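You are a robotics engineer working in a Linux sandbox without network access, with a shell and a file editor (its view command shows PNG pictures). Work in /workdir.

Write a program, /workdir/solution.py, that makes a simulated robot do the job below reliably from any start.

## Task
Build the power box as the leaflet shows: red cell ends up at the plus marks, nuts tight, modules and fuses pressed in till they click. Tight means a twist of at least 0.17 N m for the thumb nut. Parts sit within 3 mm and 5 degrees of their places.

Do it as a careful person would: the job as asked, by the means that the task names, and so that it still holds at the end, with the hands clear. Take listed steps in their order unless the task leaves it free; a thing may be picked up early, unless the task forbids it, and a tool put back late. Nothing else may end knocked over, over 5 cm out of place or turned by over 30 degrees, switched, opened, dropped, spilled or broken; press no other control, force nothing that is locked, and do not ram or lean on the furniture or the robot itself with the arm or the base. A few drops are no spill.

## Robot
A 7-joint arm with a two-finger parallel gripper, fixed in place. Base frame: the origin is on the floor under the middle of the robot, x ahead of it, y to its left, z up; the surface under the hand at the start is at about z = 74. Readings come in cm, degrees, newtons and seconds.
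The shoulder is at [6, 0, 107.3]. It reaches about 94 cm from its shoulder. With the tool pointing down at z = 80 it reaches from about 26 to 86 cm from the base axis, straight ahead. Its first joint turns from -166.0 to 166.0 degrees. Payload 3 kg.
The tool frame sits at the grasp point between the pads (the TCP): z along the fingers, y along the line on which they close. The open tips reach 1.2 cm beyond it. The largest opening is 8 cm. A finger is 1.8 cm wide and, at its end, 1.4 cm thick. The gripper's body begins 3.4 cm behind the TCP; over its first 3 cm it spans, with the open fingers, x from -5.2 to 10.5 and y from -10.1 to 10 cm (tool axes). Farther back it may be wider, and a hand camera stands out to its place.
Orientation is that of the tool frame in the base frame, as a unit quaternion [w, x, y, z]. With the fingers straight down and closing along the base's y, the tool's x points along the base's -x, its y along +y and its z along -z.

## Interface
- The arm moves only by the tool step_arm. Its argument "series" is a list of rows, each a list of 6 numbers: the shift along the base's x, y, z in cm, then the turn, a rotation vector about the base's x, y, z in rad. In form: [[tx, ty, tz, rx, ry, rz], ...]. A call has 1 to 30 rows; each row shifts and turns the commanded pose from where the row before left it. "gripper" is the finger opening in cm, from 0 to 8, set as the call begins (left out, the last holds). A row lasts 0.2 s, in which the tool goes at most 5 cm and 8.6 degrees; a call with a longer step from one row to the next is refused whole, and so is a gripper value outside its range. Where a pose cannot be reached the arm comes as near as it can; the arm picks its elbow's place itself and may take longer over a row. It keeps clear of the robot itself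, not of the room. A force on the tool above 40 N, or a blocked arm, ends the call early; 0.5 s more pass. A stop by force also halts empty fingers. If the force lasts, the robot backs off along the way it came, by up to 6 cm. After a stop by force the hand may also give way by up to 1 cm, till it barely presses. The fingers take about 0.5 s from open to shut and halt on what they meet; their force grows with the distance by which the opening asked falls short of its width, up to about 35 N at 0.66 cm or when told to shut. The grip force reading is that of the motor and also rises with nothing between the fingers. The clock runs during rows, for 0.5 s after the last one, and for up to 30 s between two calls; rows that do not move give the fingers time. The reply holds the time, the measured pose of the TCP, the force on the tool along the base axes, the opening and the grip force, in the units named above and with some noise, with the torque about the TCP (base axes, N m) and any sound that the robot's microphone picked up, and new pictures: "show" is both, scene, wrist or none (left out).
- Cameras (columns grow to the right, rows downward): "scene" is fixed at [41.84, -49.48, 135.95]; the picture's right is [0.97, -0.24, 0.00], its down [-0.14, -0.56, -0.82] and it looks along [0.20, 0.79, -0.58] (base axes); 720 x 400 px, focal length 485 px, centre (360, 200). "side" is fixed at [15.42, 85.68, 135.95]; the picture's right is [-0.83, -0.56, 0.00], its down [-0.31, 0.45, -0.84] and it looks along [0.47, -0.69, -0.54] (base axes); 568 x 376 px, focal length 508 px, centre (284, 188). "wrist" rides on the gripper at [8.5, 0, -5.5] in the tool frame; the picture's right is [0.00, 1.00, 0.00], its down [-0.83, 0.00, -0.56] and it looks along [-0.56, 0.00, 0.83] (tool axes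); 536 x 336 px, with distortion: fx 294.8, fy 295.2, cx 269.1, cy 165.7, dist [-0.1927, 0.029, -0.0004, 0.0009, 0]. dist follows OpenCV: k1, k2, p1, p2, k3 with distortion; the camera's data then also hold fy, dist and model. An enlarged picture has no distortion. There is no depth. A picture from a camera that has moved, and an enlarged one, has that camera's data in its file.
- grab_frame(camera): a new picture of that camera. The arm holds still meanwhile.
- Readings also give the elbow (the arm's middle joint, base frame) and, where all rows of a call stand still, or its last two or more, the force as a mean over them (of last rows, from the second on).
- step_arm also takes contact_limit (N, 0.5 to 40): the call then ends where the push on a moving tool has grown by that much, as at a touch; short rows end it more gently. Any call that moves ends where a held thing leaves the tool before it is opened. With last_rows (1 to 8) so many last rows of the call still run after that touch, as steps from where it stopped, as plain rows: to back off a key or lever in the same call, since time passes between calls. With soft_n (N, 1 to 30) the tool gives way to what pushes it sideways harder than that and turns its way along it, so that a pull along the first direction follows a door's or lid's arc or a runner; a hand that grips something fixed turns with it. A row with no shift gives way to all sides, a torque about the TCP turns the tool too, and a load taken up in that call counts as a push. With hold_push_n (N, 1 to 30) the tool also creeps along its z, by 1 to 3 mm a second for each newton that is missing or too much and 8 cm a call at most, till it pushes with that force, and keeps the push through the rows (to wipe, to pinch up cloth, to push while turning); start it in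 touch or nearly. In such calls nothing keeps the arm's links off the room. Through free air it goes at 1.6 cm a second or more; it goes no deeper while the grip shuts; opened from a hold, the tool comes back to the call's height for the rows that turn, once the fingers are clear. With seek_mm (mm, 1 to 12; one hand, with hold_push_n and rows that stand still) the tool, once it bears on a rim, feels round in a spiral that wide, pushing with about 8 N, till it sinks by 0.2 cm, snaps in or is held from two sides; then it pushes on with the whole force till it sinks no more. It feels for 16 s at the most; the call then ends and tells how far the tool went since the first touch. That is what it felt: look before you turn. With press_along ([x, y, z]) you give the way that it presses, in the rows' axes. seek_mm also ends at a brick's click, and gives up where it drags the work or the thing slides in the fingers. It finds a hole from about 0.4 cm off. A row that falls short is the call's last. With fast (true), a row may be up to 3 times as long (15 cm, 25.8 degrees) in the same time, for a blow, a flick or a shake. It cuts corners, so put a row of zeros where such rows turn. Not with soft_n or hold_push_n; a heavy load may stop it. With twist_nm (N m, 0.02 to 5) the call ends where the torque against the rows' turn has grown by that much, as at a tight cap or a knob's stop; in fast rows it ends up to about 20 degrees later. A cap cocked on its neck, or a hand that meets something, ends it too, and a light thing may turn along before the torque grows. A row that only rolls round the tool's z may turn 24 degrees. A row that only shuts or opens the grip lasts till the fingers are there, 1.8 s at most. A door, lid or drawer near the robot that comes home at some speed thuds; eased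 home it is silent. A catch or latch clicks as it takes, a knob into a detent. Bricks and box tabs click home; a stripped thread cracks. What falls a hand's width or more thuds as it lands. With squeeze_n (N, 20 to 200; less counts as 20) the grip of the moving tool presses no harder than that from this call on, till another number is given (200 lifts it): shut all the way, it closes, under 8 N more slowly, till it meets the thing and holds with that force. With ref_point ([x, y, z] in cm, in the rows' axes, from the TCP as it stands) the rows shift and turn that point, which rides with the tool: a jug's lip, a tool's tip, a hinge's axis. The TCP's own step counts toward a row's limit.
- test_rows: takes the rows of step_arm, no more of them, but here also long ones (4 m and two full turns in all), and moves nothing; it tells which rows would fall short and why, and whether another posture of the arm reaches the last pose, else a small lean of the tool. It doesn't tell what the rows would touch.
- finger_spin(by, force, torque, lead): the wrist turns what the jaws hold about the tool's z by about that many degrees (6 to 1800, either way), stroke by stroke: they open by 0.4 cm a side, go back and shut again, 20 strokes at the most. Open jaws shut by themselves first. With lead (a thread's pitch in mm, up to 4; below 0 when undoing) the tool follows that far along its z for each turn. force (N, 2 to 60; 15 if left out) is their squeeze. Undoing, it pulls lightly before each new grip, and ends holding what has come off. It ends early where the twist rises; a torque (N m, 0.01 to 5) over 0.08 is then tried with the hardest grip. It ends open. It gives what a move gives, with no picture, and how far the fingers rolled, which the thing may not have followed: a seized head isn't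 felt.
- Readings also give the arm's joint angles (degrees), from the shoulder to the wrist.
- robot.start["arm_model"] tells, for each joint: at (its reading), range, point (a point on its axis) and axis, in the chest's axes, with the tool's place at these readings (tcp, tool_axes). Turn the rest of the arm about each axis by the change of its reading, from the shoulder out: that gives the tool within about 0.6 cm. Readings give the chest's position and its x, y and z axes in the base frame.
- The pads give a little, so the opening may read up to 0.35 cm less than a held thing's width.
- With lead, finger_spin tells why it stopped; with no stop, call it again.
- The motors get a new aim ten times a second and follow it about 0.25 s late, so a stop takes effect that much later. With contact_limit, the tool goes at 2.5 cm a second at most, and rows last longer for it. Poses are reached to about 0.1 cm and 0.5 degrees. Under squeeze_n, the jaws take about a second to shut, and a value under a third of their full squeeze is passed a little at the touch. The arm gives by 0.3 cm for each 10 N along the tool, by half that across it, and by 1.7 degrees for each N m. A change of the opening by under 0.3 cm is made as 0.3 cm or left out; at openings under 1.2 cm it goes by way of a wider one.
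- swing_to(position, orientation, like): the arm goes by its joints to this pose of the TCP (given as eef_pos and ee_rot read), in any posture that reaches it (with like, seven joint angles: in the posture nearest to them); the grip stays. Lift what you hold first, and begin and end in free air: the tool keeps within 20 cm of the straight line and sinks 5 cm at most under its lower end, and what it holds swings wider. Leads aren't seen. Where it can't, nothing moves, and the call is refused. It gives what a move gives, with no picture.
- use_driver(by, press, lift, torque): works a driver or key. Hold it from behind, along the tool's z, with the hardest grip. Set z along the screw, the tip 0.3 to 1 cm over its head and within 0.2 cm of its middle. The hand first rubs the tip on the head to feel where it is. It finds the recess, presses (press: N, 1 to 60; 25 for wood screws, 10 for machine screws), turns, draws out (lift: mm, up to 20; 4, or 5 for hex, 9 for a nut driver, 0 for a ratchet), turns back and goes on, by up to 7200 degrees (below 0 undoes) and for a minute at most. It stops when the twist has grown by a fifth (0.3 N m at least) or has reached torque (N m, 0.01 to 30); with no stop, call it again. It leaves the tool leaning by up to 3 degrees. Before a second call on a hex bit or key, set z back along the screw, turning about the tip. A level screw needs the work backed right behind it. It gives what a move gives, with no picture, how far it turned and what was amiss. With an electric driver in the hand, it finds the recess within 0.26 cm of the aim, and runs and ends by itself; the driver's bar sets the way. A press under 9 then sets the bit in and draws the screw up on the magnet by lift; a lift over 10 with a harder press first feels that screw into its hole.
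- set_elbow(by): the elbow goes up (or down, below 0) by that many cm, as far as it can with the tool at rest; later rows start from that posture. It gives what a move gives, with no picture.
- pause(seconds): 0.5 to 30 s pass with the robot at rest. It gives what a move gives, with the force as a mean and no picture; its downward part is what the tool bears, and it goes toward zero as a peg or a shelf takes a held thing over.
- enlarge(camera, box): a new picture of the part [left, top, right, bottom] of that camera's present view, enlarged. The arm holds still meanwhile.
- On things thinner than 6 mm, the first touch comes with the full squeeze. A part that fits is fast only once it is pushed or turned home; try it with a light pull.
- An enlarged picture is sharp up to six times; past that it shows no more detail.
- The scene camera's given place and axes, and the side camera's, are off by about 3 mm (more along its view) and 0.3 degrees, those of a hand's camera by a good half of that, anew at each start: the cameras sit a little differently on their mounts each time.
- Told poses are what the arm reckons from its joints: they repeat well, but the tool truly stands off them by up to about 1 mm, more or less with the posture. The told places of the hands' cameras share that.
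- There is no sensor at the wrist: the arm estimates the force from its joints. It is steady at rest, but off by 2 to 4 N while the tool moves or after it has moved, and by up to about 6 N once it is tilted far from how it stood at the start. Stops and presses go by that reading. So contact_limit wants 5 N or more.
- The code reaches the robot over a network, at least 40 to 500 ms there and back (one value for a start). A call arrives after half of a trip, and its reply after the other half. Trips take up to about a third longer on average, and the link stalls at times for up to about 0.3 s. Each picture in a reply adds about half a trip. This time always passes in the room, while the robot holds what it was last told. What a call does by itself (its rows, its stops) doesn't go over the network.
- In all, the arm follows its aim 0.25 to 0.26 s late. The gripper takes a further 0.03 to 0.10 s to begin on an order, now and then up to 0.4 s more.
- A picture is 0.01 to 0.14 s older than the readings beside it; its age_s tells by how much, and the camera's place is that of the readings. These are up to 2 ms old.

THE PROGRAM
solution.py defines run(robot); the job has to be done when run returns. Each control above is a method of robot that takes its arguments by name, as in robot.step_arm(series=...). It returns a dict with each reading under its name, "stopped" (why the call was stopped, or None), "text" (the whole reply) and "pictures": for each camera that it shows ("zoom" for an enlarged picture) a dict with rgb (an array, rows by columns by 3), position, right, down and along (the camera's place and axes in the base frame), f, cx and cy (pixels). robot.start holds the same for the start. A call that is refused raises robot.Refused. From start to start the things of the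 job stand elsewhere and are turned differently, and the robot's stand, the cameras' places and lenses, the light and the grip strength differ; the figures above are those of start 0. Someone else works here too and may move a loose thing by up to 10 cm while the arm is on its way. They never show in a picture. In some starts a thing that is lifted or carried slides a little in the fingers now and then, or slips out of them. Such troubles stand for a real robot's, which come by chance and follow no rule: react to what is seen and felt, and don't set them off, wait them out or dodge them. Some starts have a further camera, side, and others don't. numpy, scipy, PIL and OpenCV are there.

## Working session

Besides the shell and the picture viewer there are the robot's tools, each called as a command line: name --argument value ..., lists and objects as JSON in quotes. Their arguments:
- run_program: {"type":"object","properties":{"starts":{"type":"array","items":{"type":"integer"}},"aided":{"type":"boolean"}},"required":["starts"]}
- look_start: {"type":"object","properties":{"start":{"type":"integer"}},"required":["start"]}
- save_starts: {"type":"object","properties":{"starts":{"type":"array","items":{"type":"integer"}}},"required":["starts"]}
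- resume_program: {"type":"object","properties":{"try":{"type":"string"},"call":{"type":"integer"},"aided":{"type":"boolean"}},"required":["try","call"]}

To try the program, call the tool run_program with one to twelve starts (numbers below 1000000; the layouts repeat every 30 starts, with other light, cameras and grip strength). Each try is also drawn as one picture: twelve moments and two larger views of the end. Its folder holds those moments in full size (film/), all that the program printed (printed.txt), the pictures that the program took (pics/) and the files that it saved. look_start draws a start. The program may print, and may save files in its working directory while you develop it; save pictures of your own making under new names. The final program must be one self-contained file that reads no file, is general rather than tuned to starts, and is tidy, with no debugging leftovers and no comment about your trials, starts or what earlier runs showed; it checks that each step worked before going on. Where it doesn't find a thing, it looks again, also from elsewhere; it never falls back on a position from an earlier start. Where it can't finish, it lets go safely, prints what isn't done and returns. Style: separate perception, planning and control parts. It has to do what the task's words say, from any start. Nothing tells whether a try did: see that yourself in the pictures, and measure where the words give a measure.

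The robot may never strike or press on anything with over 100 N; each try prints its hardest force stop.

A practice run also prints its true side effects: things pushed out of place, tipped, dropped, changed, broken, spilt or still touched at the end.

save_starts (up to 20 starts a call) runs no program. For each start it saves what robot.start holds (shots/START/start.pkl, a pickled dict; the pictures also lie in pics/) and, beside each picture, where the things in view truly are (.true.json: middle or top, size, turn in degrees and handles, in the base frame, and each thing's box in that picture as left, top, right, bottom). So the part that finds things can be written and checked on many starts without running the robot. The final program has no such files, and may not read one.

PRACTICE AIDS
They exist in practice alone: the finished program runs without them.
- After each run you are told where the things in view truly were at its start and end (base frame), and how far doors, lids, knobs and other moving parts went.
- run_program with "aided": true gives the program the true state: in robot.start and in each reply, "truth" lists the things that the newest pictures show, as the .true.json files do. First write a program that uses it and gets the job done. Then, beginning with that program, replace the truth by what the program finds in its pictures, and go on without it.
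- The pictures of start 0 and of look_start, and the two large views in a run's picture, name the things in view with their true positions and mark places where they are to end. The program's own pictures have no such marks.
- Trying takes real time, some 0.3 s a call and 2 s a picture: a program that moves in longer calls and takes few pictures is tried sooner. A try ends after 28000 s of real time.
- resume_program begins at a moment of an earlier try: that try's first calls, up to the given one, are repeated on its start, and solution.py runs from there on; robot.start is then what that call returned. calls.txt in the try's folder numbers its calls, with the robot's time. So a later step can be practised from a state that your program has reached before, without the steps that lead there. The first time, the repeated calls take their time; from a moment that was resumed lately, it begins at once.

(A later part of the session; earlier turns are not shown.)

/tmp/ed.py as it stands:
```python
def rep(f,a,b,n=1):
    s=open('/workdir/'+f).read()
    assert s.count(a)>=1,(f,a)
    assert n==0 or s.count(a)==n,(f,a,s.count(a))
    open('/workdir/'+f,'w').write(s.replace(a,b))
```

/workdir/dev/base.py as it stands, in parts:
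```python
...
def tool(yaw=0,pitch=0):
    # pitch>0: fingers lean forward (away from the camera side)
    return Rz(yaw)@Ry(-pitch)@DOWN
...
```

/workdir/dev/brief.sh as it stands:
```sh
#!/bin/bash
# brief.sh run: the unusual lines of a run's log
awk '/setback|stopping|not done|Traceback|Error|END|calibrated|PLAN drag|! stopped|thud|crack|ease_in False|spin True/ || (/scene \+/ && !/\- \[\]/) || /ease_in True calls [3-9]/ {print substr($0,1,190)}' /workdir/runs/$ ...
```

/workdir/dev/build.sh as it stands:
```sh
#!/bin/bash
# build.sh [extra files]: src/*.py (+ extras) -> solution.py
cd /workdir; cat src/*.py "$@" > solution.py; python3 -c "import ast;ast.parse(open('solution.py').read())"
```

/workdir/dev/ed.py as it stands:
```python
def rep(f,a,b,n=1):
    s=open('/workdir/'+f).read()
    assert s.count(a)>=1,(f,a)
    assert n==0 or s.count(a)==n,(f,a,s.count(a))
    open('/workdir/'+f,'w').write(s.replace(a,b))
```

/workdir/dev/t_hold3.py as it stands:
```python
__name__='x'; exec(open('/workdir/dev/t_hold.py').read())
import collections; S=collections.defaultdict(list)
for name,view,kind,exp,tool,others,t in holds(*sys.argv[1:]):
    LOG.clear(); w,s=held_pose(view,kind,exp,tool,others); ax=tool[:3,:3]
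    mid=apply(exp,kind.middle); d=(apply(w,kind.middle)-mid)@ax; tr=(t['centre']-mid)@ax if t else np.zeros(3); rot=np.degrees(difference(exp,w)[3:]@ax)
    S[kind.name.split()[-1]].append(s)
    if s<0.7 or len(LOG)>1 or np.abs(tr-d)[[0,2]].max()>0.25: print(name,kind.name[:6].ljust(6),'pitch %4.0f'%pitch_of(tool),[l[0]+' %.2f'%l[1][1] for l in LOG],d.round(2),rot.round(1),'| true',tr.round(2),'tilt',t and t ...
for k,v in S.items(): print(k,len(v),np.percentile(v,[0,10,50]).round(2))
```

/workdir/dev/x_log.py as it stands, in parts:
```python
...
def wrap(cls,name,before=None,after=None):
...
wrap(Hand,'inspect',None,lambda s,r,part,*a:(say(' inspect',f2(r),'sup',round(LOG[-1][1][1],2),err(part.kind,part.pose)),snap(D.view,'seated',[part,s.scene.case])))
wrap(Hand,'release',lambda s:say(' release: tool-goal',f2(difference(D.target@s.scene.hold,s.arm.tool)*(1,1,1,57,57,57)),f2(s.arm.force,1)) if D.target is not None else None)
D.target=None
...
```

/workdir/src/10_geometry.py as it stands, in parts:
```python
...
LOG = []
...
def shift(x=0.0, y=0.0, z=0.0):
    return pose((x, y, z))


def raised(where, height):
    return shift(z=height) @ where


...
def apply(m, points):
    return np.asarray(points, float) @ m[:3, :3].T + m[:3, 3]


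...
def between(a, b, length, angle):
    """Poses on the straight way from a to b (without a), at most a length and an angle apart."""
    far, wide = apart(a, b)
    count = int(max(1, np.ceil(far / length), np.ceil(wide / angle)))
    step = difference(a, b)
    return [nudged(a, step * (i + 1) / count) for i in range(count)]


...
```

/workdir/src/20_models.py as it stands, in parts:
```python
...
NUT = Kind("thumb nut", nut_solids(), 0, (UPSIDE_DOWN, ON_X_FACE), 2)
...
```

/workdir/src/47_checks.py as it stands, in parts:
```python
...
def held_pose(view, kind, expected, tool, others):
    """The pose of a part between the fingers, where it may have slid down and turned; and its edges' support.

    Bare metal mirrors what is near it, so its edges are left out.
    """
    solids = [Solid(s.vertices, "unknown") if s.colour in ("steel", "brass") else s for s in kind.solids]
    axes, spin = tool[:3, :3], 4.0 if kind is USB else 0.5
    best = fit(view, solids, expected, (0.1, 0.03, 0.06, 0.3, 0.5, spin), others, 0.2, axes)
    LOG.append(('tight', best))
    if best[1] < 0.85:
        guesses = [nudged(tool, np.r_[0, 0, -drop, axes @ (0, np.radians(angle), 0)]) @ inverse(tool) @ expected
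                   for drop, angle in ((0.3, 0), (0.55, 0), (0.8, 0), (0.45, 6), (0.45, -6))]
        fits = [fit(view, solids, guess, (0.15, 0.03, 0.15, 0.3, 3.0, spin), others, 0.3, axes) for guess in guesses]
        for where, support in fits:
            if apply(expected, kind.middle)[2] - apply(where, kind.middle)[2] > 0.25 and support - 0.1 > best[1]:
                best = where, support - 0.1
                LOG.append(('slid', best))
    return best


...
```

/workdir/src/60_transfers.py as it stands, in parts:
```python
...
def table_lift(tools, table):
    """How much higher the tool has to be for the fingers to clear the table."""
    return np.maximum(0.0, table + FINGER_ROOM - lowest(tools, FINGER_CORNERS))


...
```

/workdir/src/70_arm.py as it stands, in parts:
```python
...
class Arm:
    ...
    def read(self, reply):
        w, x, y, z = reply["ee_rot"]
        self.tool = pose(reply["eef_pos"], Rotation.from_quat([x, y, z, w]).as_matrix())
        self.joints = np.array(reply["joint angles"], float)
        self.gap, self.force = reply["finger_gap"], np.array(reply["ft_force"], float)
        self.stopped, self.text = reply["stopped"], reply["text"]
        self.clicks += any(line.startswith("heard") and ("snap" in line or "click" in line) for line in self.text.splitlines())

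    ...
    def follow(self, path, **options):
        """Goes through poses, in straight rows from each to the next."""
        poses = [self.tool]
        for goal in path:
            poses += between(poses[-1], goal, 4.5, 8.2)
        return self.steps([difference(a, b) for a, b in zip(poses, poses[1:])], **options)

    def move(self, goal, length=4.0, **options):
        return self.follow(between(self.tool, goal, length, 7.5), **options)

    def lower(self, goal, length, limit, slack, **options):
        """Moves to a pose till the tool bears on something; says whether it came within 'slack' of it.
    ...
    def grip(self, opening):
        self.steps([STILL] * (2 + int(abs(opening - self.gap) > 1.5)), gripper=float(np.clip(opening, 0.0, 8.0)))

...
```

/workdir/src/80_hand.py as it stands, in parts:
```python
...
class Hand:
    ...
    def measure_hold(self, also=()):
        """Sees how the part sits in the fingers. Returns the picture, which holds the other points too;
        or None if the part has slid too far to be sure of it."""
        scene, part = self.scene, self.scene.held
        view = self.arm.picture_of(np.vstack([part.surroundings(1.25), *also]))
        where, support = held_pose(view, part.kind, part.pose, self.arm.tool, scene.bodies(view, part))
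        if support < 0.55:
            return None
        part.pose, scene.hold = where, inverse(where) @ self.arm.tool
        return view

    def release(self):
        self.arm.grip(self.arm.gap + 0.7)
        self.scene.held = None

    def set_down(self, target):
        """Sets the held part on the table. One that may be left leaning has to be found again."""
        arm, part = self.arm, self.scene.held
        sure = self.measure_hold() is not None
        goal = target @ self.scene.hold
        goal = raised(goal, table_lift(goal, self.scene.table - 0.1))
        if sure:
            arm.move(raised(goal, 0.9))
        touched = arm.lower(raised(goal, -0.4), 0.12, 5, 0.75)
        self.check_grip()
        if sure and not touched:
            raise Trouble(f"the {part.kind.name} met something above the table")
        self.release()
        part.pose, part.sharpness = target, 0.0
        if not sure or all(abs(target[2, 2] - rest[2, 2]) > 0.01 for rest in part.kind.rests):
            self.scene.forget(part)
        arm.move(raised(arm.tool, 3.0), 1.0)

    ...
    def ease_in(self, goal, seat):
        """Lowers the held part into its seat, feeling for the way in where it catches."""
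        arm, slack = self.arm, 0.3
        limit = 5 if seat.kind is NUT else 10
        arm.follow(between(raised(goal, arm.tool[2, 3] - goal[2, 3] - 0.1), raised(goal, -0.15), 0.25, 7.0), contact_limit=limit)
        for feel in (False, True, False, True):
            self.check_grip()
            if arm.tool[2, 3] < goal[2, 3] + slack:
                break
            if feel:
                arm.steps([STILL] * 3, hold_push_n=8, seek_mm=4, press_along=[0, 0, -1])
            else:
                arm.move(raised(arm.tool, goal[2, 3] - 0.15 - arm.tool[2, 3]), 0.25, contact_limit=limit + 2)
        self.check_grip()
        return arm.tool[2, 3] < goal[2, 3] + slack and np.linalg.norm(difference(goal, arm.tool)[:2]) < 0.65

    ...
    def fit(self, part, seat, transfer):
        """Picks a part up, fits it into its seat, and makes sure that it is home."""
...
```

```bash
cd /workdir; python3 - <<'E'
exec(open('dev/ed.py').read())
rep('src/47_checks.py','''        fits = [fit(view, solids, guess, (0.15, 0.03, 0.15, 0.3, 3.0, spin), others, 0.3, axes) for guess in guesses]
        for where, support in fits:
            if apply(expected, kind.middle)[2] - apply(where, kind.middle)[2] > 0.25 and support - 0.1 > best[1]:
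                best = where, support - 0.1
                LOG.append(('slid', best))
''','''        fits = [fit(view, solids, guess, (0.15, 0.03, 0.15, 0.3, 3.0, spin), others, 0.3, axes) for guess in guesses]
        slid = [(where, support) for where, support in fits if support > max(0.75, best[1] + 0.1)
                and apply(where, kind.middle)[2] < apply(expected, kind.middle)[2] - 0.25]
        best = max(slid, key=lambda result: result[1], default=best)
        LOG.extend([('slid', best)] * bool(slid))
''')
rep('src/80_hand.py','if support < 0.55:','if support < 0.35:')
rep('src/80_hand.py','''    def release(self):
        self.arm.grip(self.arm.gap + 0.7)
        self.scene.held = None
''','''    def release(self, gently=False):
        """Opens the fingers. Easing the squeeze first keeps a light part from springing away."""
        gap = self.arm.gap
        if gently and gap > 1.2:
            self.arm.grip(gap + 0.1)
        self.arm.grip(gap + 0.8)
        self.scene.held = None
''')
rep('src/80_hand.py','''        goal = target @ self.scene.hold
        goal = raised(goal, table_lift(goal, self.scene.table - 0.1))
        if sure:
            arm.move(raised(goal, 0.9))
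        touched = arm.lower(raised(goal, -0.4), 0.12, 5, 0.75)
''','''        goal = shift(*apply(target, part.kind.middle) - part.middle) @ arm.tool
        goal = raised(goal, table_lift(goal, self.scene.table - 0.1))
        if sure:
            arm.move(raised(goal, 0.9))
        touched = arm.lower(raised(goal, -0.7), 0.12, 5, 1.1)
''')
rep('src/80_hand.py','''        self.release()
        part.pose, part.sharpness = target, 0.0''','''        self.release(gently=True)
        part.pose, part.sharpness = target, 0.0''')
rep('src/80_hand.py','''        arm, slack = self.arm, 0.3
        limit = 5 if seat.kind is NUT else 10
        arm.follow(between(raised(goal, arm.tool[2, 3] - goal[2, 3] - 0.1), raised(goal, -0.15), 0.25, 7.0), contact_limit=limit)
''','''        arm, slack = self.arm, 0.3
        limit, beyond = (5, 0.45) if seat.kind is NUT else (10, 0.15)
        arm.follow(between(raised(goal, arm.tool[2, 3] - goal[2, 3] - 0.1), raised(goal, -beyond), 0.25, 7.0), contact_limit=limit)
''')
rep('src/80_hand.py','''goal[2, 3] - 0.15 - arm.tool[2, 3]), 0.25''','''goal[2, 3] - beyond - arm.tool[2, 3]), 0.25''')
rep('src/80_hand.py','''        return arm.tool[2, 3] < goal[2, 3] + slack and np''','''        return -0.35 < arm.tool[2, 3] - goal[2, 3] < slack and np''')
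rep('dev/x_log.py',"wrap(Hand,'release',lambda s:","wrap(Hand,'release',lambda s,**k:")
E
python3 dev/t_hold3.py | tail -32 | cut -c1-150; python3 dev/t_det.py 0,3,6,8,12,13,18 | tail -20
```

```text
028_start19:0285 usb mo pitch    0 ['tight 0.72', 'slid 0.82'] [-0.01  0.01  0.37] [ 0.  -0.6 -1.3] | true [ 0.06 -0.03  0.45] tilt 1 0
028_start19:0699 orange pitch  -60 ['tight 0.66'] [-0.    0.01  0.05] [-0.   0.3  0.2] | true [-0.17 -0.01  0.09] tilt 0 0
028_start6:0329 yellow pitch   42 ['tight 0.57'] [ 0.05 -0.    0.04] [-0.1  0.   0.2] | true [-0.11  0.03  0.08] tilt 1 0
029_start2:0095 cell   pitch   42 ['tight 0.69'] [0.   0.01 0.09] [-0.1 -0.   0.2] | true [-0.05  0.02  0.06] tilt 1 0
029_start2:0232 thumb  pitch    1 ['tight 0.00'] [0.01 0.   0.  ] [ 0. -0.  0.] | true [-0.5   0.02  1.3 ] tilt 26 1
029_start3:0343 orange pitch  -60 ['tight 0.64'] [-0.07 -0.01  0.1 ] [ 0.  -0.2 -0.2] | true [-0.12 -0.01  0.07] tilt 0 0
029_start3:0460 green  pitch  -60 ['tight 0.53'] [-0.    0.02  0.09] [ 0.3 -0.3 -0.2] | true [0.04 0.06 0.08] tilt 1 0
029_start4:0313 orange pitch  -60 ['tight 0.67', 'slid 0.99'] [-0.14 -0.02  0.36] [-0.2  5.   0. ] | true [-0.11  0.04  0.17] tilt 0 0
029_start4:0417 green  pitch  -60 ['tight 0.58'] [-0.03  0.01  0.13] [ 0.2 -0.1 -0.2] | true [-0.05 -0.01  0.16] tilt 0 0
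031_start1:0335 yellow pitch   12 ['tight 0.62'] [ 0.05 -0.    0.04] [-0. -0.  0.] | true [ 0.03 -0.05  0.01] tilt 0 0
031_start1:0480 green  pitch  -60 ['tight 0.54'] [-0.03 -0.01  0.03] [-0.2 -0.1  0.2] | true [-0.08 -0.01  0.02] tilt 1 0
031_start2:0032 cell   pitch   -0 ['tight 0.40', 'slid 0.85'] [-0.01  0.01  0.61] [ 0.  -0.6  0. ] | true [-0.09  0.01  0.7 ] tilt 180 180
031_start2:0174 clamp  pitch    0 ['tight 0.18', 'slid 1.00'] [0.02 0.   0.45] [ 0.  -0.4  0.1] | true [ 0.01 -0.04  0.46] tilt 0 0
031_start2:0414 green  pitch  -60 ['tight 0.53', 'slid 0.97'] [-0.17 -0.01  0.34] [-0.1  5.7  0. ] | true [-0.08 -0.04  0.12] tilt 0 0
031_start5:0303 yellow pitch   12 ['tight 0.58'] [0.06 0.02 0.02] [ 0.1 -0.  -0. ] | true [0.04 0.05 0.11] tilt 1 0
031_start5:0405 green  pitch  -60 ['tight 0.70', 'slid 1.00'] [-0.12 -0.01  0.29] [ 0.2  5.2 -0.4] | true [-0.1  -0.04  0.09] tilt 0 0
031_start5:0438 green  pitch  -60 ['tight 0.61', 'slid 1.00'] [-0.14  0.01  0.37] [0.  4.9 0.1] | true [-0.15  0.    0.21] tilt 0 0
031_start7:0207 thumb  pitch  -48 ['tight 1.00'] [0.01 0.03 0.04] [-0.   0.3  0.1] | true [-0.31  0.07  0.12] tilt 102 102
031_start7:0244 thumb  pitch  -48 ['tight 0.63', 'slid 0.80'] [-0.16  0.01  0.35] [0. 4. 0.] | true [-0.36  0.02  0.27] tilt 12 12
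031_start7:0348 yellow pitch   12 ['tight 0.57'] [-0.08  0.02  0.09] [ 0.1  0.  -0. ] | true [-0.08  0.18  0.03] tilt 1 0
031_start7:0364 yellow pitch   12 ['tight 0.76'] [0.   0.01 0.01] [ 0.1 -0.  -0.1] | true [-0.27  0.03 -0.03] tilt 0 0
031_start7:0408 orange pitch  -60 ['tight 0.45', 'slid 0.91'] [-0.31 -0.02  0.29] [-0.1  5.4 -0.1] | true [0.04 0.05 0.01] tilt 0 0
031_start7:0450 green  pitch  -60 ['tight 0.54', 'slid 0.91'] [-0.32 -0.    0.38] [-0.1  5.3  0.1] | true [0.07 0.04 0.09] tilt 0 0
cell 68 [0.69 0.78 0.88]
link 21 [0.71 0.77 0.9 ]
plate 9 [0.97 0.98 0.99]
nut 22 [0.   0.79 0.92]
module 17 [0.82 0.84 0.92]
fuse 84 [0.53 0.68 0.96]
12 0 0.9 missing ['fuse holder', 'clamp plate', 'cell', 'usb module', 'lamp module', 'thumb nut', 'yellow fuse', 'green fuse', 'orange fuse'] 
12 1 0.8 missing ['fuse holder', 'clamp plate', 'usb module', 'lamp module', 'thumb nut', 'yellow fuse', 'green fuse', 'orange fuse'] 
12 2 1.6 missing ['clamp plate', 'thumb nut', 'yellow fuse', 'green fuse', 'orange fuse'] 
12 3 0.6 missing ['yellow fuse', 'green fuse'] 
12 4 0.3 missing ['yellow fuse'] 
12 5 0.6 missing [] ['BAD case d0.41 tilt 0/0 dy 0', 'BAD cell d0.46 tilt 90/90 dy 0', 'BAD copper link d0.43 tilt 0/0 dy 0', 'BAD yellow fuse d0.45 tilt 90/90 dy 0', 'BAD green fuse d0.51 tilt 90/90 dy 0', 'BAD orange fuse d0.42 tilt 90/90 dy 0']
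13 6 0.7 missing ['fuse holder', 'clamp plate', 'cell', 'usb module', 'copper link', 'lamp module', 'thumb nut', 'yellow fuse', 'green fuse', 'orange fuse'] 
13 0 1.8 missing ['fuse holder', 'clamp plate', 'cell', 'copper link', 'lamp module', 'thumb nut', 'yellow fuse', 'green fuse', 'orange fuse'] 
13 1 1.1 missing ['fuse holder', 'clamp plate', 'usb module', 'lamp module', 'thumb nut', 'yellow fuse', 'green fuse', 'orange fuse'] 
13 2 1.4 missing ['clamp plate', 'thumb nut'] 
13 3 0.7 missing ['clamp plate'] 
13 4 0.5 missing ['clamp plate'] 
13 5 1.5 missing [] ['BAD green fuse d0.45 tilt 90/90 dy 0', 'BAD usb module d0.20 tilt 0/0 dy -6', 'EXTRA thumb nut[[64.0, 29.0, 75.0], [51.0, 12.0, 75.0], [38.0, -50.0, 75.0]]']
18 6 0.8 missing ['fuse holder', 'clamp plate', 'cell', 'usb module', 'copper link', 'lamp module', 'thumb nut', 'yellow fuse', 'green fuse', 'orange fuse'] 
18 0 1.2 missing ['fuse holder', 'clamp plate', 'cell', 'usb module', 'copper link', 'lamp module', 'thumb nut', 'yellow fuse', 'green fuse', 'orange fuse'] 
18 1 1.2 missing ['fuse holder', 'clamp plate', 'usb module', 'copper link', 'lamp module', 'thumb nut', 'yellow fuse', 'green fuse', 'orange fuse'] 
18 2 1.8 missing ['clamp plate', 'thumb nut', 'yellow fuse', 'green fuse'] 
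18 3 0.8 missing ['yellow fuse', 'green fuse'] 
18 4 0.5 missing ['yellow fuse'] 
18 5 0.4 missing [] []
```

```bash
cd /workdir
dev/build.sh dev/x_log.py
```

```text
(no output)
```

run_program --starts '[8,10,12,0]' --aided true

```text
start 8: the program ran to its end; ended at 1264 s after 462 calls; force stops 0; side effects: none; picture: runs/036_start8/film.png
truly, at the start (base frame, cm): power box case middle [76.4, 8.2, 79.8], turned -90.0 degrees; battery cell middle [65.3, 17.2, 77.5], turned -23.0 degrees; battery cell middle [79.4, 27.0, 75.6], turned -113.0 degrees; battery cell middle [59.7, 37.4, 75.6], turned 162.0 degrees; battery cell middle [70.3, 38.2, 77.5], turned -14.0 degrees; copper link middle [61.8, -1.1, 74.6], turned 151.0 degrees; copper link middle [53.3, 20.7, 74.6], turned 73.0 degrees; clamp plate middle [58.4, 10.9, 74.5], turned -101.0 degrees; thumb nut middle [44.1, 25.1, 74.8], turned -129.0 degrees; thumb nut middle [49.0, 2.7, 74.8], turned 42.0 degrees; yellow fuse middle [45.1, -7.2, 74.4], turned 123.0 degrees; green fuse middle [79.6, -11.1, 74.4], turned -178.0 degrees; orange fuse middle [53.7, -6.8, 74.4], turned -10.0 degrees; usb module middle [85.2, -16.7, 76.0], turned 93.0 degrees; lamp module middle [72.5, -12.3, 76.0], turned -169.0 degrees; fuse holder middle [63.0, -13.5, 75.1], turned -90.0 degrees
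truly, at the end (base frame, cm): power box case middle [76.3, 8.3, 79.8], turned -90.0 degrees; battery cell middle [74.0, 16.9, 79.0], turned -24.0 degrees; battery cell middle [78.6, 17.0, 79.0], turned 63.0 degrees; battery cell middle [74.1, 11.4, 79.0], turned 76.0 degrees; battery cell middle [78.7, 11.3, 79.0], turned -32.0 degrees; copper link middle [76.3, 16.8, 83.1], turned 90.0 degrees; copper link middle [76.3, 11.4, 83.1], turned 90.0 degrees; clamp plate middle [76.3, 14.1, 84.3], turned -89.0 degrees; thumb nut middle [76.3, 11.3, 85.6], turned 149.0 degrees; thumb nut middle [76.3, 16.9, 85.6], turned -27.0 degrees; yellow fuse middle [72.8, 5.5, 78.2], turned 90.0 degrees; green fuse middle [72.8, 2.0, 78.2], turned 90.0 degrees; orange fuse middle [72.8, -1.5, 78.2], turned 90.0 degrees; usb module middle [79.3, 4.6, 77.5], turned -89.0 degrees; lamp module middle [79.3, -0.8, 77.5], turned -155.0 degrees; power box leaflet middle [97.6, 9.4, 87.3], turned -92.0 degrees
0, 0.79]] true-est [0.29, -0.28, -0.22] tilt 90/90 dyaw 0
[384 1113s]  gap 2.79 [-1.3, 1.3, 0.2]
[386 1119s]  hold: nominal true-est [-0.26, 0.08, 0.41] tilt 1/0 dyaw 0
[386 1119s]     tight [0.03, -0.04, 0.04] [-0.1, -0.2, -0.3] sup 0.48 true-est [-0.29, 0.12, 0.37] tilt 1/0 dyaw 0
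[388 1122s]  release: tool-goal [0.0, 0.02, 0.3, 0.2, 0.34, -0.32] [-1.1, 0.2, 1.8]
[395 1130s] PLAN orange fuse [53.7, -4.0, 75.9] HOME yaw 75>-270 pitch -0>0 w 2.9 open 4.9 level 9 true-est [0.15, -0.1, -0.17] tilt 0/0 dyaw -0
[398 1139s]  hover corr [0.16, 0.49] [[0.93, 1.0, 1.0]] true-est [0.05, 0.03, -0.17] tilt 0/0 dyaw 0
[401 1145s]  gap 2.82 [0.5, -0.7, 0.1]
[403 1148s]  hold: nominal true-est [0.05, 0.01, 0.19] tilt 0/0 dyaw -0
[403 1148s]     tight [-0.01, 0.02, 0.1] [0.0, -0.1, 0.1] sup 0.89 true-est [0.05, -0.01, 0.09] tilt 0/0 dyaw -0
[403 1148s]    case [0.0, 0.03, 0.07] sup 0.6 true-est [0.01, -0.03, -0.15] tilt 0/0 dyaw -0
[404 1151s]  ease_in True calls 1 [-0.01, 0.02, -0.02] [-0.6, 0.7, 4.9]
[415 1171s]    ! heard: snap
[416 1172s]  press -0.07 [-2.1, -1.0, 12.1] clicks 1
in place: the orange fuse
[420 1176s] PLAN yellow fuse [45.1, -7.0, 74.6] stage [46.0, -6.0] yaw -237>-240 pitch 30>-60 w 2.9 open 4.9 level 5 true-est [-0.02, -0.17, -0.22] tilt 90/90 dyaw 0
[423 1188s]  hover corr [0.28, 0.16] [[0.94, 1.0, 0.81]] true-est [-0.18, 0.07, -0.22] tilt 90/90 dyaw 0
[426 1194s]  gap 2.79 [0.1, 0.2, 0.5]
[428 1198s]  hold: nominal true-est [-0.13, 0.03, 0.26] tilt 1/0 dyaw -0
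[428 1198s]     tight [0.04, 0.02, 0.07] [0.1, 0.3, 0.0] sup 0.87 true-est [-0.18, 0.01, 0.19] tilt 1/1 dyaw -0
[430 1202s]  release: tool-goal [-0.01, -0.01, 0.04, -0.31, -0.25, 0.21] [-2.3, -0.1, 0.6]
[439 1217s] PLAN yellow fuse [46.0, -6.0, 75.9] HOME yaw -240>-270 pitch 12>12 w 2.9 open 4.9 level 9 true-est [0.0, -0.1, -0.17] tilt 0/0 dyaw 0
[442 1227s]  hover corr [0.2, 0.32] [[0.9, 1.0, 1.0]] true-est [-0.09, 0.08, -0.17] tilt 0/0 dyaw -0
[445 1234s]  gap 2.82 [0.1, -0.2, -0.7]
[447 1237s]  hold: nominal true-est [0.08, 0.07, 0.15] tilt 1/0 dyaw -0
[447 1237s]     tight [0.08, 0.01, 0.04] [0.0, -0.1, -0.0] sup 0.73 true-est [-0.0, 0.06, 0.11] tilt 1/0 dyaw -0
[447 1237s]    case [0.03, -0.04, 0.04] sup 0.95 true-est [-0.02, 0.01, -0.15] tilt 0/0 dyaw -0
[448 1240s]  ease_in True calls 1 [-0.02, -0.03, 0.06] [-2.2, -0.1, 3.4]
[460 1262s]    ! heard: snap
[461 1263s]  press -0.07 [-1.6, 0.0, 15.2] clicks 1
in place: the yellow fuse
the power box is built
[462 1264s] END real 1271 cpu 50

start 10: the program ran to its end; ended at 1206 s after 446 calls; force stops 0; side effects: none; picture: runs/036_start10/film.png
truly, at the start (base frame, cm): power box case middle [74.6, 10.9, 79.8], turned -92.0 degrees; battery cell middle [61.8, 26.7, 77.5], turned 6.0 degrees; battery cell middle [83.3, 32.8, 75.6], turned -13.0 degrees; battery cell middle [67.2, 42.3, 75.6], turned -46.0 degrees; battery cell middle [68.4, 32.8, 77.5], turned 22.0 degrees; copper link middle [47.3, 25.7, 74.6], turned -89.0 degrees; copper link middle [59.3, 31.1, 74.6], turned -89.0 degrees; clamp plate middle [59.9, 11.8, 74.5], turned -80.0 degrees; thumb nut middle [50.5, 20.6, 74.8], turned -72.0 degrees; thumb nut middle [51.3, 1.7, 74.8], turned -26.0 degrees; yellow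 fuse middle [56.0, -12.2, 76.1], turned -56.0 degrees; green fuse middle [80.4, -13.8, 74.4], turned -130.0 degrees; orange fuse middle [75.5, -6.6, 74.4], turned -64.0 degrees; usb module middle [83.1, -22.1, 76.0], turned -81.0 degrees; lamp module middle [81.3, -5.6, 76.0], turned 15.0 degrees; fuse holder middle [56.0, -12.2, 75.1], turned -56.0 degrees
truly, at the end (base frame, cm): power box case middle [74.6, 10.9, 79.8], turned -92.0 degrees; battery cell middle [72.6, 19.6, 79.0], turned 3.0 degrees; battery cell middle [77.2, 19.5, 79.0], turned -133.0 degrees; battery cell middle [72.4, 14.0, 79.0], turned 89.0 degrees; battery cell middle [77.0, 13.9, 79.0], turned 5.0 degrees; copper link middle [74.7, 14.0, 83.1], turned -92.0 degrees; copper link middle [74.9, 19.5, 83.1], turned -91.0 degrees; clamp plate middle [74.8, 16.7, 84.3], turned -92.0 degrees; thumb nut middle [74.7, 13.9, 85.6], turned -156.0 degrees; thumb nut middle [74.8, 19.5, 85.6], turned -35.0 degrees; yellow fuse middle [71.0, 8.2, 78.2], turned -92.0 degrees; green fuse middle [71.0, 4.7, 78.2], turned -91.0 degrees; orange fuse middle [70.9, 1.2, 78.2], turned -90.0 degrees; usb module middle [77.5, 7.2, 77.5], turned -92.0 degrees; lamp module middle [77.4, 1.8, 77.5], turned 13.0 degrees; fuse holder middle [56.0, -12.2, 75.1], turned -56.0 degrees
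93, 1.0, 1.0]] true-est [0.01, 0.18, -0.11] tilt 0/0 dyaw 0
[368 1052s]  gap 2.81 [0.7, 2.1, -0.9]
[370 1055s]  hold: nominal true-est [-0.13, 0.09, 0.1] tilt 0/0 dyaw -0
[370 1055s]     tight [-0.04, 0.02, 0.07] [0.0, -0.1, 0.1] sup 0.96 true-est [-0.09, 0.07, 0.03] tilt 0/0 dyaw 0
[370 1055s]    case [-0.12, -0.01, 0.41] sup 0.46 true-est [0.09, 0.05, -0.08] tilt 0/0 dyaw -1
[371 1058s]  ease_in True calls 1 [0.01, 0.0, 0.0] [-0.5, 1.6, 4.4]
[381 1077s]    ! heard: snap
[383 1079s]  press 0.0 [-1.4, -0.3, 12.5] clicks 1
in place: the orange fuse
[387 1082s] PLAN green fuse [80.4, -13.9, 74.6] stage [70.0, -15.0] yaw -220>-250 pitch -0>-0 w 3.4 open 5.4 level 3 true-est [0.02, 0.09, -0.16] tilt 90/90 dyaw 0
[390 1094s]  hover corr [0.02, 0.1] [[0.95, 1.0, 1.0]] true-est [0.02, 0.1, -0.16] tilt 90/90 dyaw 0
[393 1100s]  gap 3.29 [0.6, 0.2, -0.2]
[396 1103s]  hold: nominal true-est [-0.12, -0.03, 0.09] tilt 89/90 dyaw 0
[396 1103s]     tight [-0.07, 0.03, 0.1] [0.1, -0.4, 0.1] sup 1.0 true-est [-0.06, -0.06, -0.01] tilt 89/90 dyaw 0
[398 1108s]  release: tool-goal [-0.01, -0.0, -0.09, 0.26, -0.15, -0.32] [0.2, 0.3, 0.5]
[405 1117s] PLAN green fuse [72.0, -14.0, 74.6] stage [70.0, -14.0] yaw -160>-120 pitch 30>-60 w 2.9 open 4.9 level 5 true-est [-0.03, 0.14, -0.16] tilt 90/90 dyaw 0
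[408 1130s]  hover corr [0.0, 0.0] [] true-est [-0.03, 0.14, -0.16] tilt 90/90 dyaw 0
[411 1136s]  gap 2.81 [1.9, 0.0, 1.6]
[414 1148s]  hold: nominal true-est [0.04, -0.14, 0.11] tilt 0/0 dyaw -0
[414 1148s]     tight [0.01, 0.01, 0.08] [0.1, -0.3, -0.1] sup 0.55 true-est [0.03, -0.15, 0.04] tilt 0/0 dyaw -0
[416 1152s]  release: tool-goal [0.04, 0.09, -0.04, -0.01, 0.07, -0.2] [1.4, 0.0, 0.9]
[423 1161s] PLAN green fuse [70.0, -13.9, 75.8] HOME yaw 61>89 pitch -0>-0 w 2.9 open 4.9 level 11 true-est [0.02, 0.11, -0.11] tilt 0/0 dyaw -1
[426 1169s]  hover corr [0.01, 0.56] [[0.88, 1.0, 1.0]] true-est [0.04, 0.12, -0.11] tilt 0/0 dyaw 0
[429 1175s]  gap 2.81 [0.0, -0.4, 0.7]
[432 1180s]  hold: nominal true-est [-0.13, 0.08, 0.13] tilt 0/0 dyaw -0
[432 1180s]     tight [-0.06, 0.04, 0.07] [0.1, -0.1, 0.1] sup 1.0 true-est [-0.07, 0.05, 0.05] tilt 0/0 dyaw -0
[432 1180s]    case [0.1, -0.08, -0.55] sup 0.96 true-est [-0.01, 0.13, -0.08] tilt 0/0 dyaw -1
[433 1183s]  ease_in True calls 1 [-0.01, 0.09, 0.01] [-2.0, 0.8, 3.4]
[443 1202s]    ! heard: snap
[445 1204s]  press 0.01 [-3.7, 0.2, 12.7] clicks 1
in place: the green fuse
the power box is built
[446 1205s] END real 1157 cpu 59

start 12: the program ran to its end; ended at 1268 s after 500 calls; force stops 1, the hardest at 42 N; side effects: none; picture: runs/036_start12/film.png
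truly, at the start (base frame, cm): power box case middle [69.8, 5.8, 79.8], turned -171.0 degrees; battery cell middle [70.1, 26.2, 77.5], turned -29.0 degrees; battery cell middle [77.6, 30.8, 75.6], turned -173.0 degrees; battery cell middle [58.9, 45.2, 75.6], turned -40.0 degrees; battery cell middle [72.8, 39.1, 77.5], turned -22.0 degrees; copper link middle [59.7, 32.6, 74.6], turned 58.0 degrees; copper link middle [42.9, 18.3, 74.6], turned -93.0 degrees; clamp plate middle [48.8, -9.1, 74.5], turned -25.0 degrees; thumb nut middle [65.4, 19.2, 74.8], turned 176.0 degrees; thumb nut middle [46.9, -0.3, 74.8], turned -39.0 degrees; yellow fuse middle [73.0, -19.0, 74.4], turned 123.0 degrees; green fuse middle [53.9, -24.2, 74.4], turned 139.0 degrees; orange fuse middle [57.6, -9.4, 74.4], turned 69.0 degrees; usb module middle [81.5, -14.2, 76.0], turned -80.0 degrees; lamp module middle [70.6, -8.7, 76.0], turned 169.0 degrees
truly, at the end (base frame, cm): power box case middle [69.8, 5.8, 79.8], turned -171.0 degrees; battery cell middle [77.9, 9.5, 79.0], turned -50.0 degrees; battery cell middle [78.6, 5.0, 79.0], turned 100.0 degrees; battery cell middle [72.4, 8.6, 79.0], turned 83.0 degrees; battery cell middle [73.2, 4.0, 79.0], turned -46.0 degrees; copper link middle [78.2, 7.2, 83.1], turned 9.0 degrees; copper link middle [72.8, 6.3, 83.1], turned -171.0 degrees; clamp plate middle [75.6, 6.7, 84.3], turned 10.0 degrees; thumb nut middle [78.3, 7.2, 85.6], turned 55.0 degrees; thumb nut middle [72.8, 6.3, 85.6], turned -15.0 degrees; yellow fuse middle [66.5, 8.9, 78.2], turned -171.0 degrees; green fuse middle [63.0, 8.3, 78.2], turned -171.0 degrees; orange fuse middle [59.6, 7.8, 78.2], turned -172.0 degrees; usb module middle [66.6, 2.3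, 77.5], turned -172.0 degrees; lamp module middle [61.3, 1.5, 77.5], turned 178.0 degrees; fuse holder middle [63.0, -13.5, 75.1], turned -90.0 degrees
ue-est [-0.01, 0.04, 0.05] tilt 0/0 dyaw -1
[427 1134s]    case [-0.02, -0.02, 0.11] sup 0.61 true-est [0.06, -0.01, -0.09] tilt 0/0 dyaw -0
[428 1137s]  ease_in True calls 1 [0.03, 0.0, -0.02] [-0.7, 2.5, 3.8]
[439 1157s]    ! heard: snap
[439 1157s]    ! stopped in row 1: the force on the tool passed its limit at 42 N (the readings are from after the stop); the commanded pose is now the measured one
[443 1161s]  press -0.04 [-3.9, 0.7, 14.1] clicks 1
in place: the orange fuse
[447 1165s] PLAN green fuse [53.9, -24.3, 74.6] stage [54.0, -24.0] yaw -41>-60 pitch -48>42 w 2.9 open 4.9 level 5 true-est [0.01, 0.12, -0.17] tilt 90/90 dyaw 0
[450 1175s]  hover corr [0.02, 0.09] [[0.94, 1.0, 1.0]] true-est [0.01, 0.1, -0.17] tilt 90/90 dyaw 0
[453 1181s]  gap 2.81 [1.6, 1.0, 0.4]
[454 1182s]    ! stopped in row 4: the held thing left the tool; the commanded pose is now the measured one
setback: the green fuse slipped out of the fingers
[457 1185s]  scene + [('green fuse', [54.0, -25.0, 75.0])] - []
[460 1188s] PLAN green fuse [54.0, -24.6, 74.6] stage [54.0, -24.0] yaw -42>-60 pitch -48>42 w 2.9 open 4.9 level 5 true-est [-0.02, 0.07, -0.17] tilt 90/90 dyaw 0
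[463 1199s]  hover corr [0.08, 0.33] [[0.93, 1.0, 1.0]] true-est [-0.04, 0.01, -0.17] tilt 90/90 dyaw 0
[466 1205s]  gap 2.81 [3.2, 1.8, 3.0]
[468 1209s]  hold: nominal true-est [0.05, -0.08, 0.15] tilt 0/0 dyaw 0
[468 1209s]     tight [0.02, -0.02, 0.11] [0.1, 0.1, -0.2] sup 0.97 true-est [0.03, -0.06, 0.04] tilt 0/0 dyaw 0
[470 1213s]  release: tool-goal [-0.06, 0.01, -0.14, -0.16, 0.12, -0.13] [-0.3, 2.8, 0.7]
[477 1223s] PLAN green fuse [53.9, -24.1, 75.8] HOME yaw -60>9 pitch -0>0 w 2.9 open 4.9 level 10 true-est [-0.01, 0.12, -0.12] tilt 0/0 dyaw -0
[480 1232s]  hover corr [0.08, 0.74] [[0.83, 1.0, 1.0]] true-est [-0.04, 0.04, -0.12] tilt 0/0 dyaw 0
[483 1238s]  gap 2.81 [0.9, 0.8, 0.9]
[486 1243s]  hold: nominal true-est [-0.04, 0.03, 0.5] tilt 0/0 dyaw -0
[486 1243s]     tight [-0.02, 0.02, 0.07] [0.0, -0.0, -0.0] sup 0.45 true-est [-0.02, 0.01, 0.42] tilt 0/0 dyaw -0
[486 1243s]     slid [-0.09, 0.02, 0.46] [0.0, -0.1, 0.0] sup 0.98 true-est [0.05, 0.01, 0.03] tilt 0/0 dyaw -0
[486 1243s]    case [0.05, -0.01, -0.23] sup 0.91 true-est [0.01, 0.0, -0.09] tilt 0/0 dyaw 0
[487 1246s]  ease_in True calls 1 [-0.0, 0.05, -0.0] [0.0, 2.0, 4.0]
[497 1264s]    ! heard: snap
[499 1266s]  press -0.01 [-3.9, -0.5, 14.9] clicks 1
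in place: the green fuse
the power box is built
[500 1268s] END real 1188 cpu 43

start 0: the program ran to its end; ended at 1093 s after 434 calls; force stops 0; side effects: none; picture: runs/036_start0/film.png
truly, at the start (base frame, cm): power box case middle [65.7, 19.0, 79.8], turned -82.0 degrees; battery cell middle [62.2, 41.0, 77.5], turned 30.0 degrees; battery cell middle [70.8, 37.7, 75.6], turned -121.0 degrees; battery cell middle [66.1, 51.3, 75.6], turned -97.0 degrees; battery cell middle [73.3, 44.7, 77.5], turned 29.0 degrees; copper link middle [69.1, 56.4, 74.6], turned 90.0 degrees; copper link middle [50.7, 42.0, 74.6], turned 27.0 degrees; clamp plate middle [50.3, 11.5, 74.5], turned 15.0 degrees; thumb nut middle [50.6, 33.8, 74.8], turned 94.0 degrees; thumb nut middle [51.4, 22.8, 74.8], turned -38.0 degrees; yellow fuse middle [56.0, -5.2, 76.1], turned -103.0 degrees; green fuse middle [72.7, -8.0, 74.4], turned 147.0 degrees; orange fuse middle [65.3, -2.1, 74.4], turned -91.0 degrees; usb module middle [80.7, -4.1, 76.0], turned 99.0 degrees; lamp module middle [81.9, 8.4, 76.0], turned -37.0 degrees; fuse holder middle [56.0, -5.2, 75.1], turned -103.0 degrees
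truly, at the end (base frame, cm): power box case middle [65.7, 19.0, 79.8], turned -82.0 degrees; battery cell middle [62.2, 27.2, 79.0], turned 23.0 degrees; battery cell middle [66.7, 27.9, 79.0], turned 106.0 degrees; battery cell middle [63.0, 21.6, 79.0], turned 158.0 degrees; battery cell middle [67.5, 22.3, 79.0], turned 96.0 degrees; copper link middle [65.3, 22.0, 83.1], turned 98.0 degrees; copper link middle [64.5, 27.5, 83.1], turned 98.0 degrees; clamp plate middle [64.8, 24.8, 84.3], turned 99.0 degrees; thumb nut middle [65.2, 22.0, 85.6], turned 88.0 degrees; thumb nut middle [64.4, 27.5, 85.6], turned -159.0 degrees; yellow fuse middle [62.6, 15.7, 78.2], turned -82.0 degrees; green fuse middle [63.1, 12.3, 78.3], turned -82.0 degrees; orange fuse middle [63.6, 8.8, 78.2], turned -82.0 degrees; usb module middle [69.2, 15.8, 77.5], turned -81.0 degrees; lamp module middle [69.9, 10.4, 77.5], turned -29.0 degrees; fuse holder middle [56.0, -5.2, 75.1], turned -103.0 degrees
] true-est [0.03, -0.01, 0.01] tilt 0/0 dyaw 0
[357 960s]  gap 2.81 [1.3, -0.7, -0.1]
[359 963s]  hold: nominal true-est [0.05, -0.0, -0.03] tilt 0/0 dyaw -0
[359 963s]     tight [-0.0, -0.02, 0.05] [0.0, -0.0, -0.2] sup 0.9 true-est [0.05, 0.02, -0.08] tilt 0/0 dyaw -0
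[359 963s]    case [0.06, -0.01, 0.07] sup 0.65 true-est [-0.04, 0.02, 0.04] tilt 0/0 dyaw 0
[360 965s]  ease_in True calls 1 [-0.01, -0.05, 0.06] [-1.9, 0.2, 5.0]
[371 983s]    ! heard: snap
[372 984s]  press 0.01 [-3.1, 0.8, 16.7] clicks 1
in place: the orange fuse
[376 988s] PLAN green fuse [72.7, -7.9, 74.4] stage [69.0, -5.0] yaw 57>57 pitch -0>0 w 3.4 open 5.4 level 3 true-est [0.03, -0.13, -0.04] tilt 90/90 dyaw 0
[379 996s]  hover corr [0.14, 0.4] [[0.93, 1.0, 1.0]] true-est [0.06, 0.01, -0.04] tilt 90/90 dyaw 0
[382 1002s]  gap 3.29 [0.1, 0.3, 0.4]
[385 1004s]  hold: nominal true-est [0.01, 0.01, 0.03] tilt 90/90 dyaw 0
[385 1004s]     tight [-0.06, 0.03, 0.12] [-0.1, 0.0, -0.0] sup 1.0 true-est [0.06, -0.02, -0.09] tilt 90/90 dyaw 0
[387 1008s]  release: tool-goal [0.06, -0.04, -0.09, -0.16, -0.02, 0.17] [0.5, -1.5, 0.4]
[394 1016s] PLAN green fuse [70.0, -5.9, 74.4] stage [68.0, -4.0] yaw -213>-60 pitch 30>-60 w 2.9 open 4.9 level 5 true-est [0.01, -0.17, -0.04] tilt 90/90 dyaw 0
[397 1026s]  hover corr [0.15, 0.3] [[0.68, 1.0, 1.0]] true-est [-0.09, -0.06, -0.04] tilt 90/90 dyaw 0
[400 1032s]  gap 2.78 [-0.6, -0.9, 1.7]
[403 1040s]  hold: nominal true-est [0.11, -0.01, 0.01] tilt 1/0 dyaw -0
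[403 1040s]     tight [0.04, -0.0, 0.11] [0.0, 0.0, -0.1] sup 0.78 true-est [0.08, -0.01, -0.1] tilt 1/0 dyaw -0
[405 1044s]  release: tool-goal [0.02, -0.02, -0.07, -0.08, -0.14, 0.22] [-0.2, -0.8, 2.3]
[412 1053s] PLAN green fuse [68.0, -4.0, 75.7] HOME yaw -241>-262 pitch -0>0 w 2.9 open 4.9 level 10 true-est [0.04, -0.08, 0.01] tilt 0/0 dyaw 1
[415 1062s]  hover corr [0.09, 0.65] [[0.75, 1.0, 1.0]] true-est [-0.03, -0.02, 0.01] tilt 0/0 dyaw -0
[418 1068s]  gap 2.81 [-0.2, -1.1, 1.5]
[421 1071s]  hold: nominal true-est [-0.03, 0.01, 0.02] tilt 0/0 dyaw -0
[421 1071s]     tight [-0.07, -0.0, 0.08] [0.0, -0.1, -0.0] sup 0.98 true-est [0.04, 0.01, -0.06] tilt 0/0 dyaw -0
[421 1071s]    case [-0.04, 0.01, -0.04] sup 0.99 true-est [-0.0, 0.0, 0.04] tilt 0/0 dyaw 0
[422 1074s]  ease_in True calls 1 [0.01, 0.07, 0.07] [-1.8, -0.7, 5.0]
[432 1091s]    ! heard: snap
[433 1092s]  press 0.09 [-2.7, 0.3, 12.1] clicks 1
in place: the green fuse
the power box is built
[434 1093s] END real 1077 cpu 35
```

```bash
cd /workdir; for s in 8 10 12 0; do echo "=== $s"; dev/brief.sh 036_start$s; done; grep -h " press " runs/036_*/printed.txt | awk '{print $4,$(NF-2),$NF}' | paste -sd'|'
```

```text
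=== 8
[11 16s] calibrated [(-8.6, 2.3), (-3.0, -2.3)] table 74.17 [0.0, -0.15, -0.47, -0.28, -0.06, -0.05] sup 0.89 true-est [0.05, -0.18, -0.15] tilt 0/0 dyaw -0
[53 100s] PLAN drag cell [79.3, 27.2, 75.8] [-8.3, 3.5, 0.0] pitch 0
[170 353s]    ! stopped in row 3: it sank and bears again, or is held from two sides; the commanded pose is now the measured one
[170 353s]  ease_in True calls 3 [0.05, -0.02, 0.03] [-1.0, 0.4, -0.3]
[204 570s]  spin True ['fingers rolled: 406.0', 'stopped: the twist at the wrist rose to the torque asked for'] [76.3, 16.93, 86.62] [-0.9, -0.1, -0.3]
[223 807s]  spin True ['fingers rolled: 568.0', 'stopped: the twist at the wrist rose to the torque asked for'] [76.27, 11.41, 86.66] [-0.3, 0.3, 0.3]
[289 916s] PLAN drag green fuse [79.5, -10.9, 74.6] [-3.0, -5.2, 0.0] pitch 0
[462 1264s] END real 1271 cpu 50
=== 10
[11 17s] calibrated [(-8.6, 2.3), (-3.0, -2.3)] table 74.11 [-0.01, 0.12, -0.02, 0.04, -0.06, -0.13] sup 0.86 true-est [-0.03, 0.05, -0.08] tilt 0/0 dyaw -0
[21 37s]  scene + [('yellow fuse', [56.0, -12.0, 78.0])] - [('yellow fuse', [56.0, -12.0, 76.0])]
[57 108s] PLAN drag cell [83.4, 32.7, 75.7] [-0.5, 3.0, -0.0] pitch -18
[162 360s]    ! stopped in row 3: it sank and bears again, or is held from two sides; the commanded pose is now the measured one
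[162 360s]  ease_in True calls 3 [0.01, -0.05, -0.01] [-1.0, 0.1, 1.5]
[183 398s] PLAN drag clamp plate [60.0, 11.8, 74.6] [-2.9, -0.8, 0.0] pitch 0
[186 406s]  scene + [('clamp plate', [57.0, 16.0, 75.0])] - [('clamp plate', [60.0, 12.0, 75.0])]
setback: the clamp plate is not where it was
[204 439s]  scene + [('yellow fuse', [56.0, -12.0, 76.0])] - [('yellow fuse', [56.0, -12.0, 78.0])]
[217 618s]  spin True ['fingers rolled: 403.0', 'stopped: the twist at the wrist rose to the torque asked for'] [74.86, 19.43, 86.78] [0.3, 0.2, -0.2]
[235 812s]  spin True ['fingers rolled: 385.0', 'stopped: the twist at the wrist rose to the torque asked for'] [74.78, 13.83, 86.98] [1.3, 0.9, -1.1]
[446 1205s] END real 1157 cpu 59
=== 12
[11 16s] calibrated [(-8.6, 2.3), (-3.0, -2.3)] table 74.12 [0.23, -0.23, 0.09, -0.06, -0.01, 0.07] sup 0.84 true-est [-0.06, 0.04, -0.09] tilt 0/0 dyaw 0
setback: the fingers did not close on the clamp plate as they should
[187 539s]  spin True ['fingers rolled: 400.0', 'stopped: the twist at the wrist rose to the torque asked for'] [78.33, 7.17, 86.47] [0.8, 0.6, -0.2]
[205 710s]  spin True ['fingers rolled: 336.0', 'stopped: the twist at the wrist rose to the torque asked for'] [72.77, 6.32, 86.32] [0.3, 1.4, 0.3]
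[251 790s]    ! stopped in row 3: it sank and bears again, or is held from two sides; the commanded pose is now the measured one
[251 790s]  ease_in True calls 3 [-0.07, -0.0, -0.02] [0.9, 0.5, 0.4]
[271 817s] PLAN drag orange fuse [57.7, -9.4, 74.6] [-9.0, 0.0, 0.0] pitch 0
[281 843s]  scene + [] - [('fuse holder', [63.0, -14.0, 75.0])]
[364 1005s]  scene + [('orange fuse', [52.0, -11.0, 75.0])] - [('orange fuse', [50.0, -8.0, 76.0])]
[382 1043s]  scene + [('orange fuse', [51.0, -7.0, 75.0])] - [('orange fuse', [52.0, -10.0, 76.0])]
[439 1157s]    ! stopped in row 1: the force on the tool passed its limit at 42 N (the readings are from after the stop); the commanded pose is now the measured one
[454 1182s]    ! stopped in row 4: the held thing left the tool; the commanded pose is now the measured one
setback: the green fuse slipped out of the fingers
[500 1268s] END real 1188 cpu 43
=== 0
[11 15s] calibrated [(-8.6, 2.3), (-3.0, -2.3)] table 73.99 [0.08, 0.11, -0.08, 0.04, -0.03, -0.27] sup 0.91 true-est [0.03, -0.16, 0.03] tilt 0/0 dyaw -0
[132 249s]    ! stopped in row 3: it sank and bears again, or is held from two sides; the commanded pose is now the measured one
[132 249s]  ease_in True calls 3 [0.03, -0.09, -0.01] [1.3, -1.4, 1.7]
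[145 273s]    ! heard: thud
[145 273s]    ! stopped in row 17: the held thing left the tool; the commanded pose is now the measured one
setback: the copper link slipped out of the fingers
[150 280s] PLAN drag copper link [66.8, 33.0, 74.6] [-6.0, 10.4, 0.0] pitch -24
[203 544s]  spin True ['fingers rolled: 397.0', 'stopped: the twist at the wrist rose to the torque asked for'] [64.46, 27.53, 85.95] [-0.1, -1.0, -0.5]
[222 729s]  spin True ['fingers rolled: 323.0', 'stopped: the twist at the wrist rose to the torque asked for'] [65.26, 22.05, 86.08] [2.2, -1.6, -0.2]
[434 1093s] END real 1077 cpu 35
0.03 13.2] 1|0.01 14.6] 1|0.0 13.8] 1|0.01 16.7] 1|0.09 12.1] 1|0.08 16.0] 1|0.06 14.1] 1|0.0 13.3] 1|0.0 12.5] 1|0.01 12.7] 1|0.04 15.0] 1|0.04 13.0] 1|0.0 13.8] 1|-0.04 14.1] 1|-0.01 14.9] 1|-0.0 13.6] 1|-0.01 12.2] 1|-0.07 12.2] 1|-0.07 12.1] 1|-0.07 15.2] 1
```

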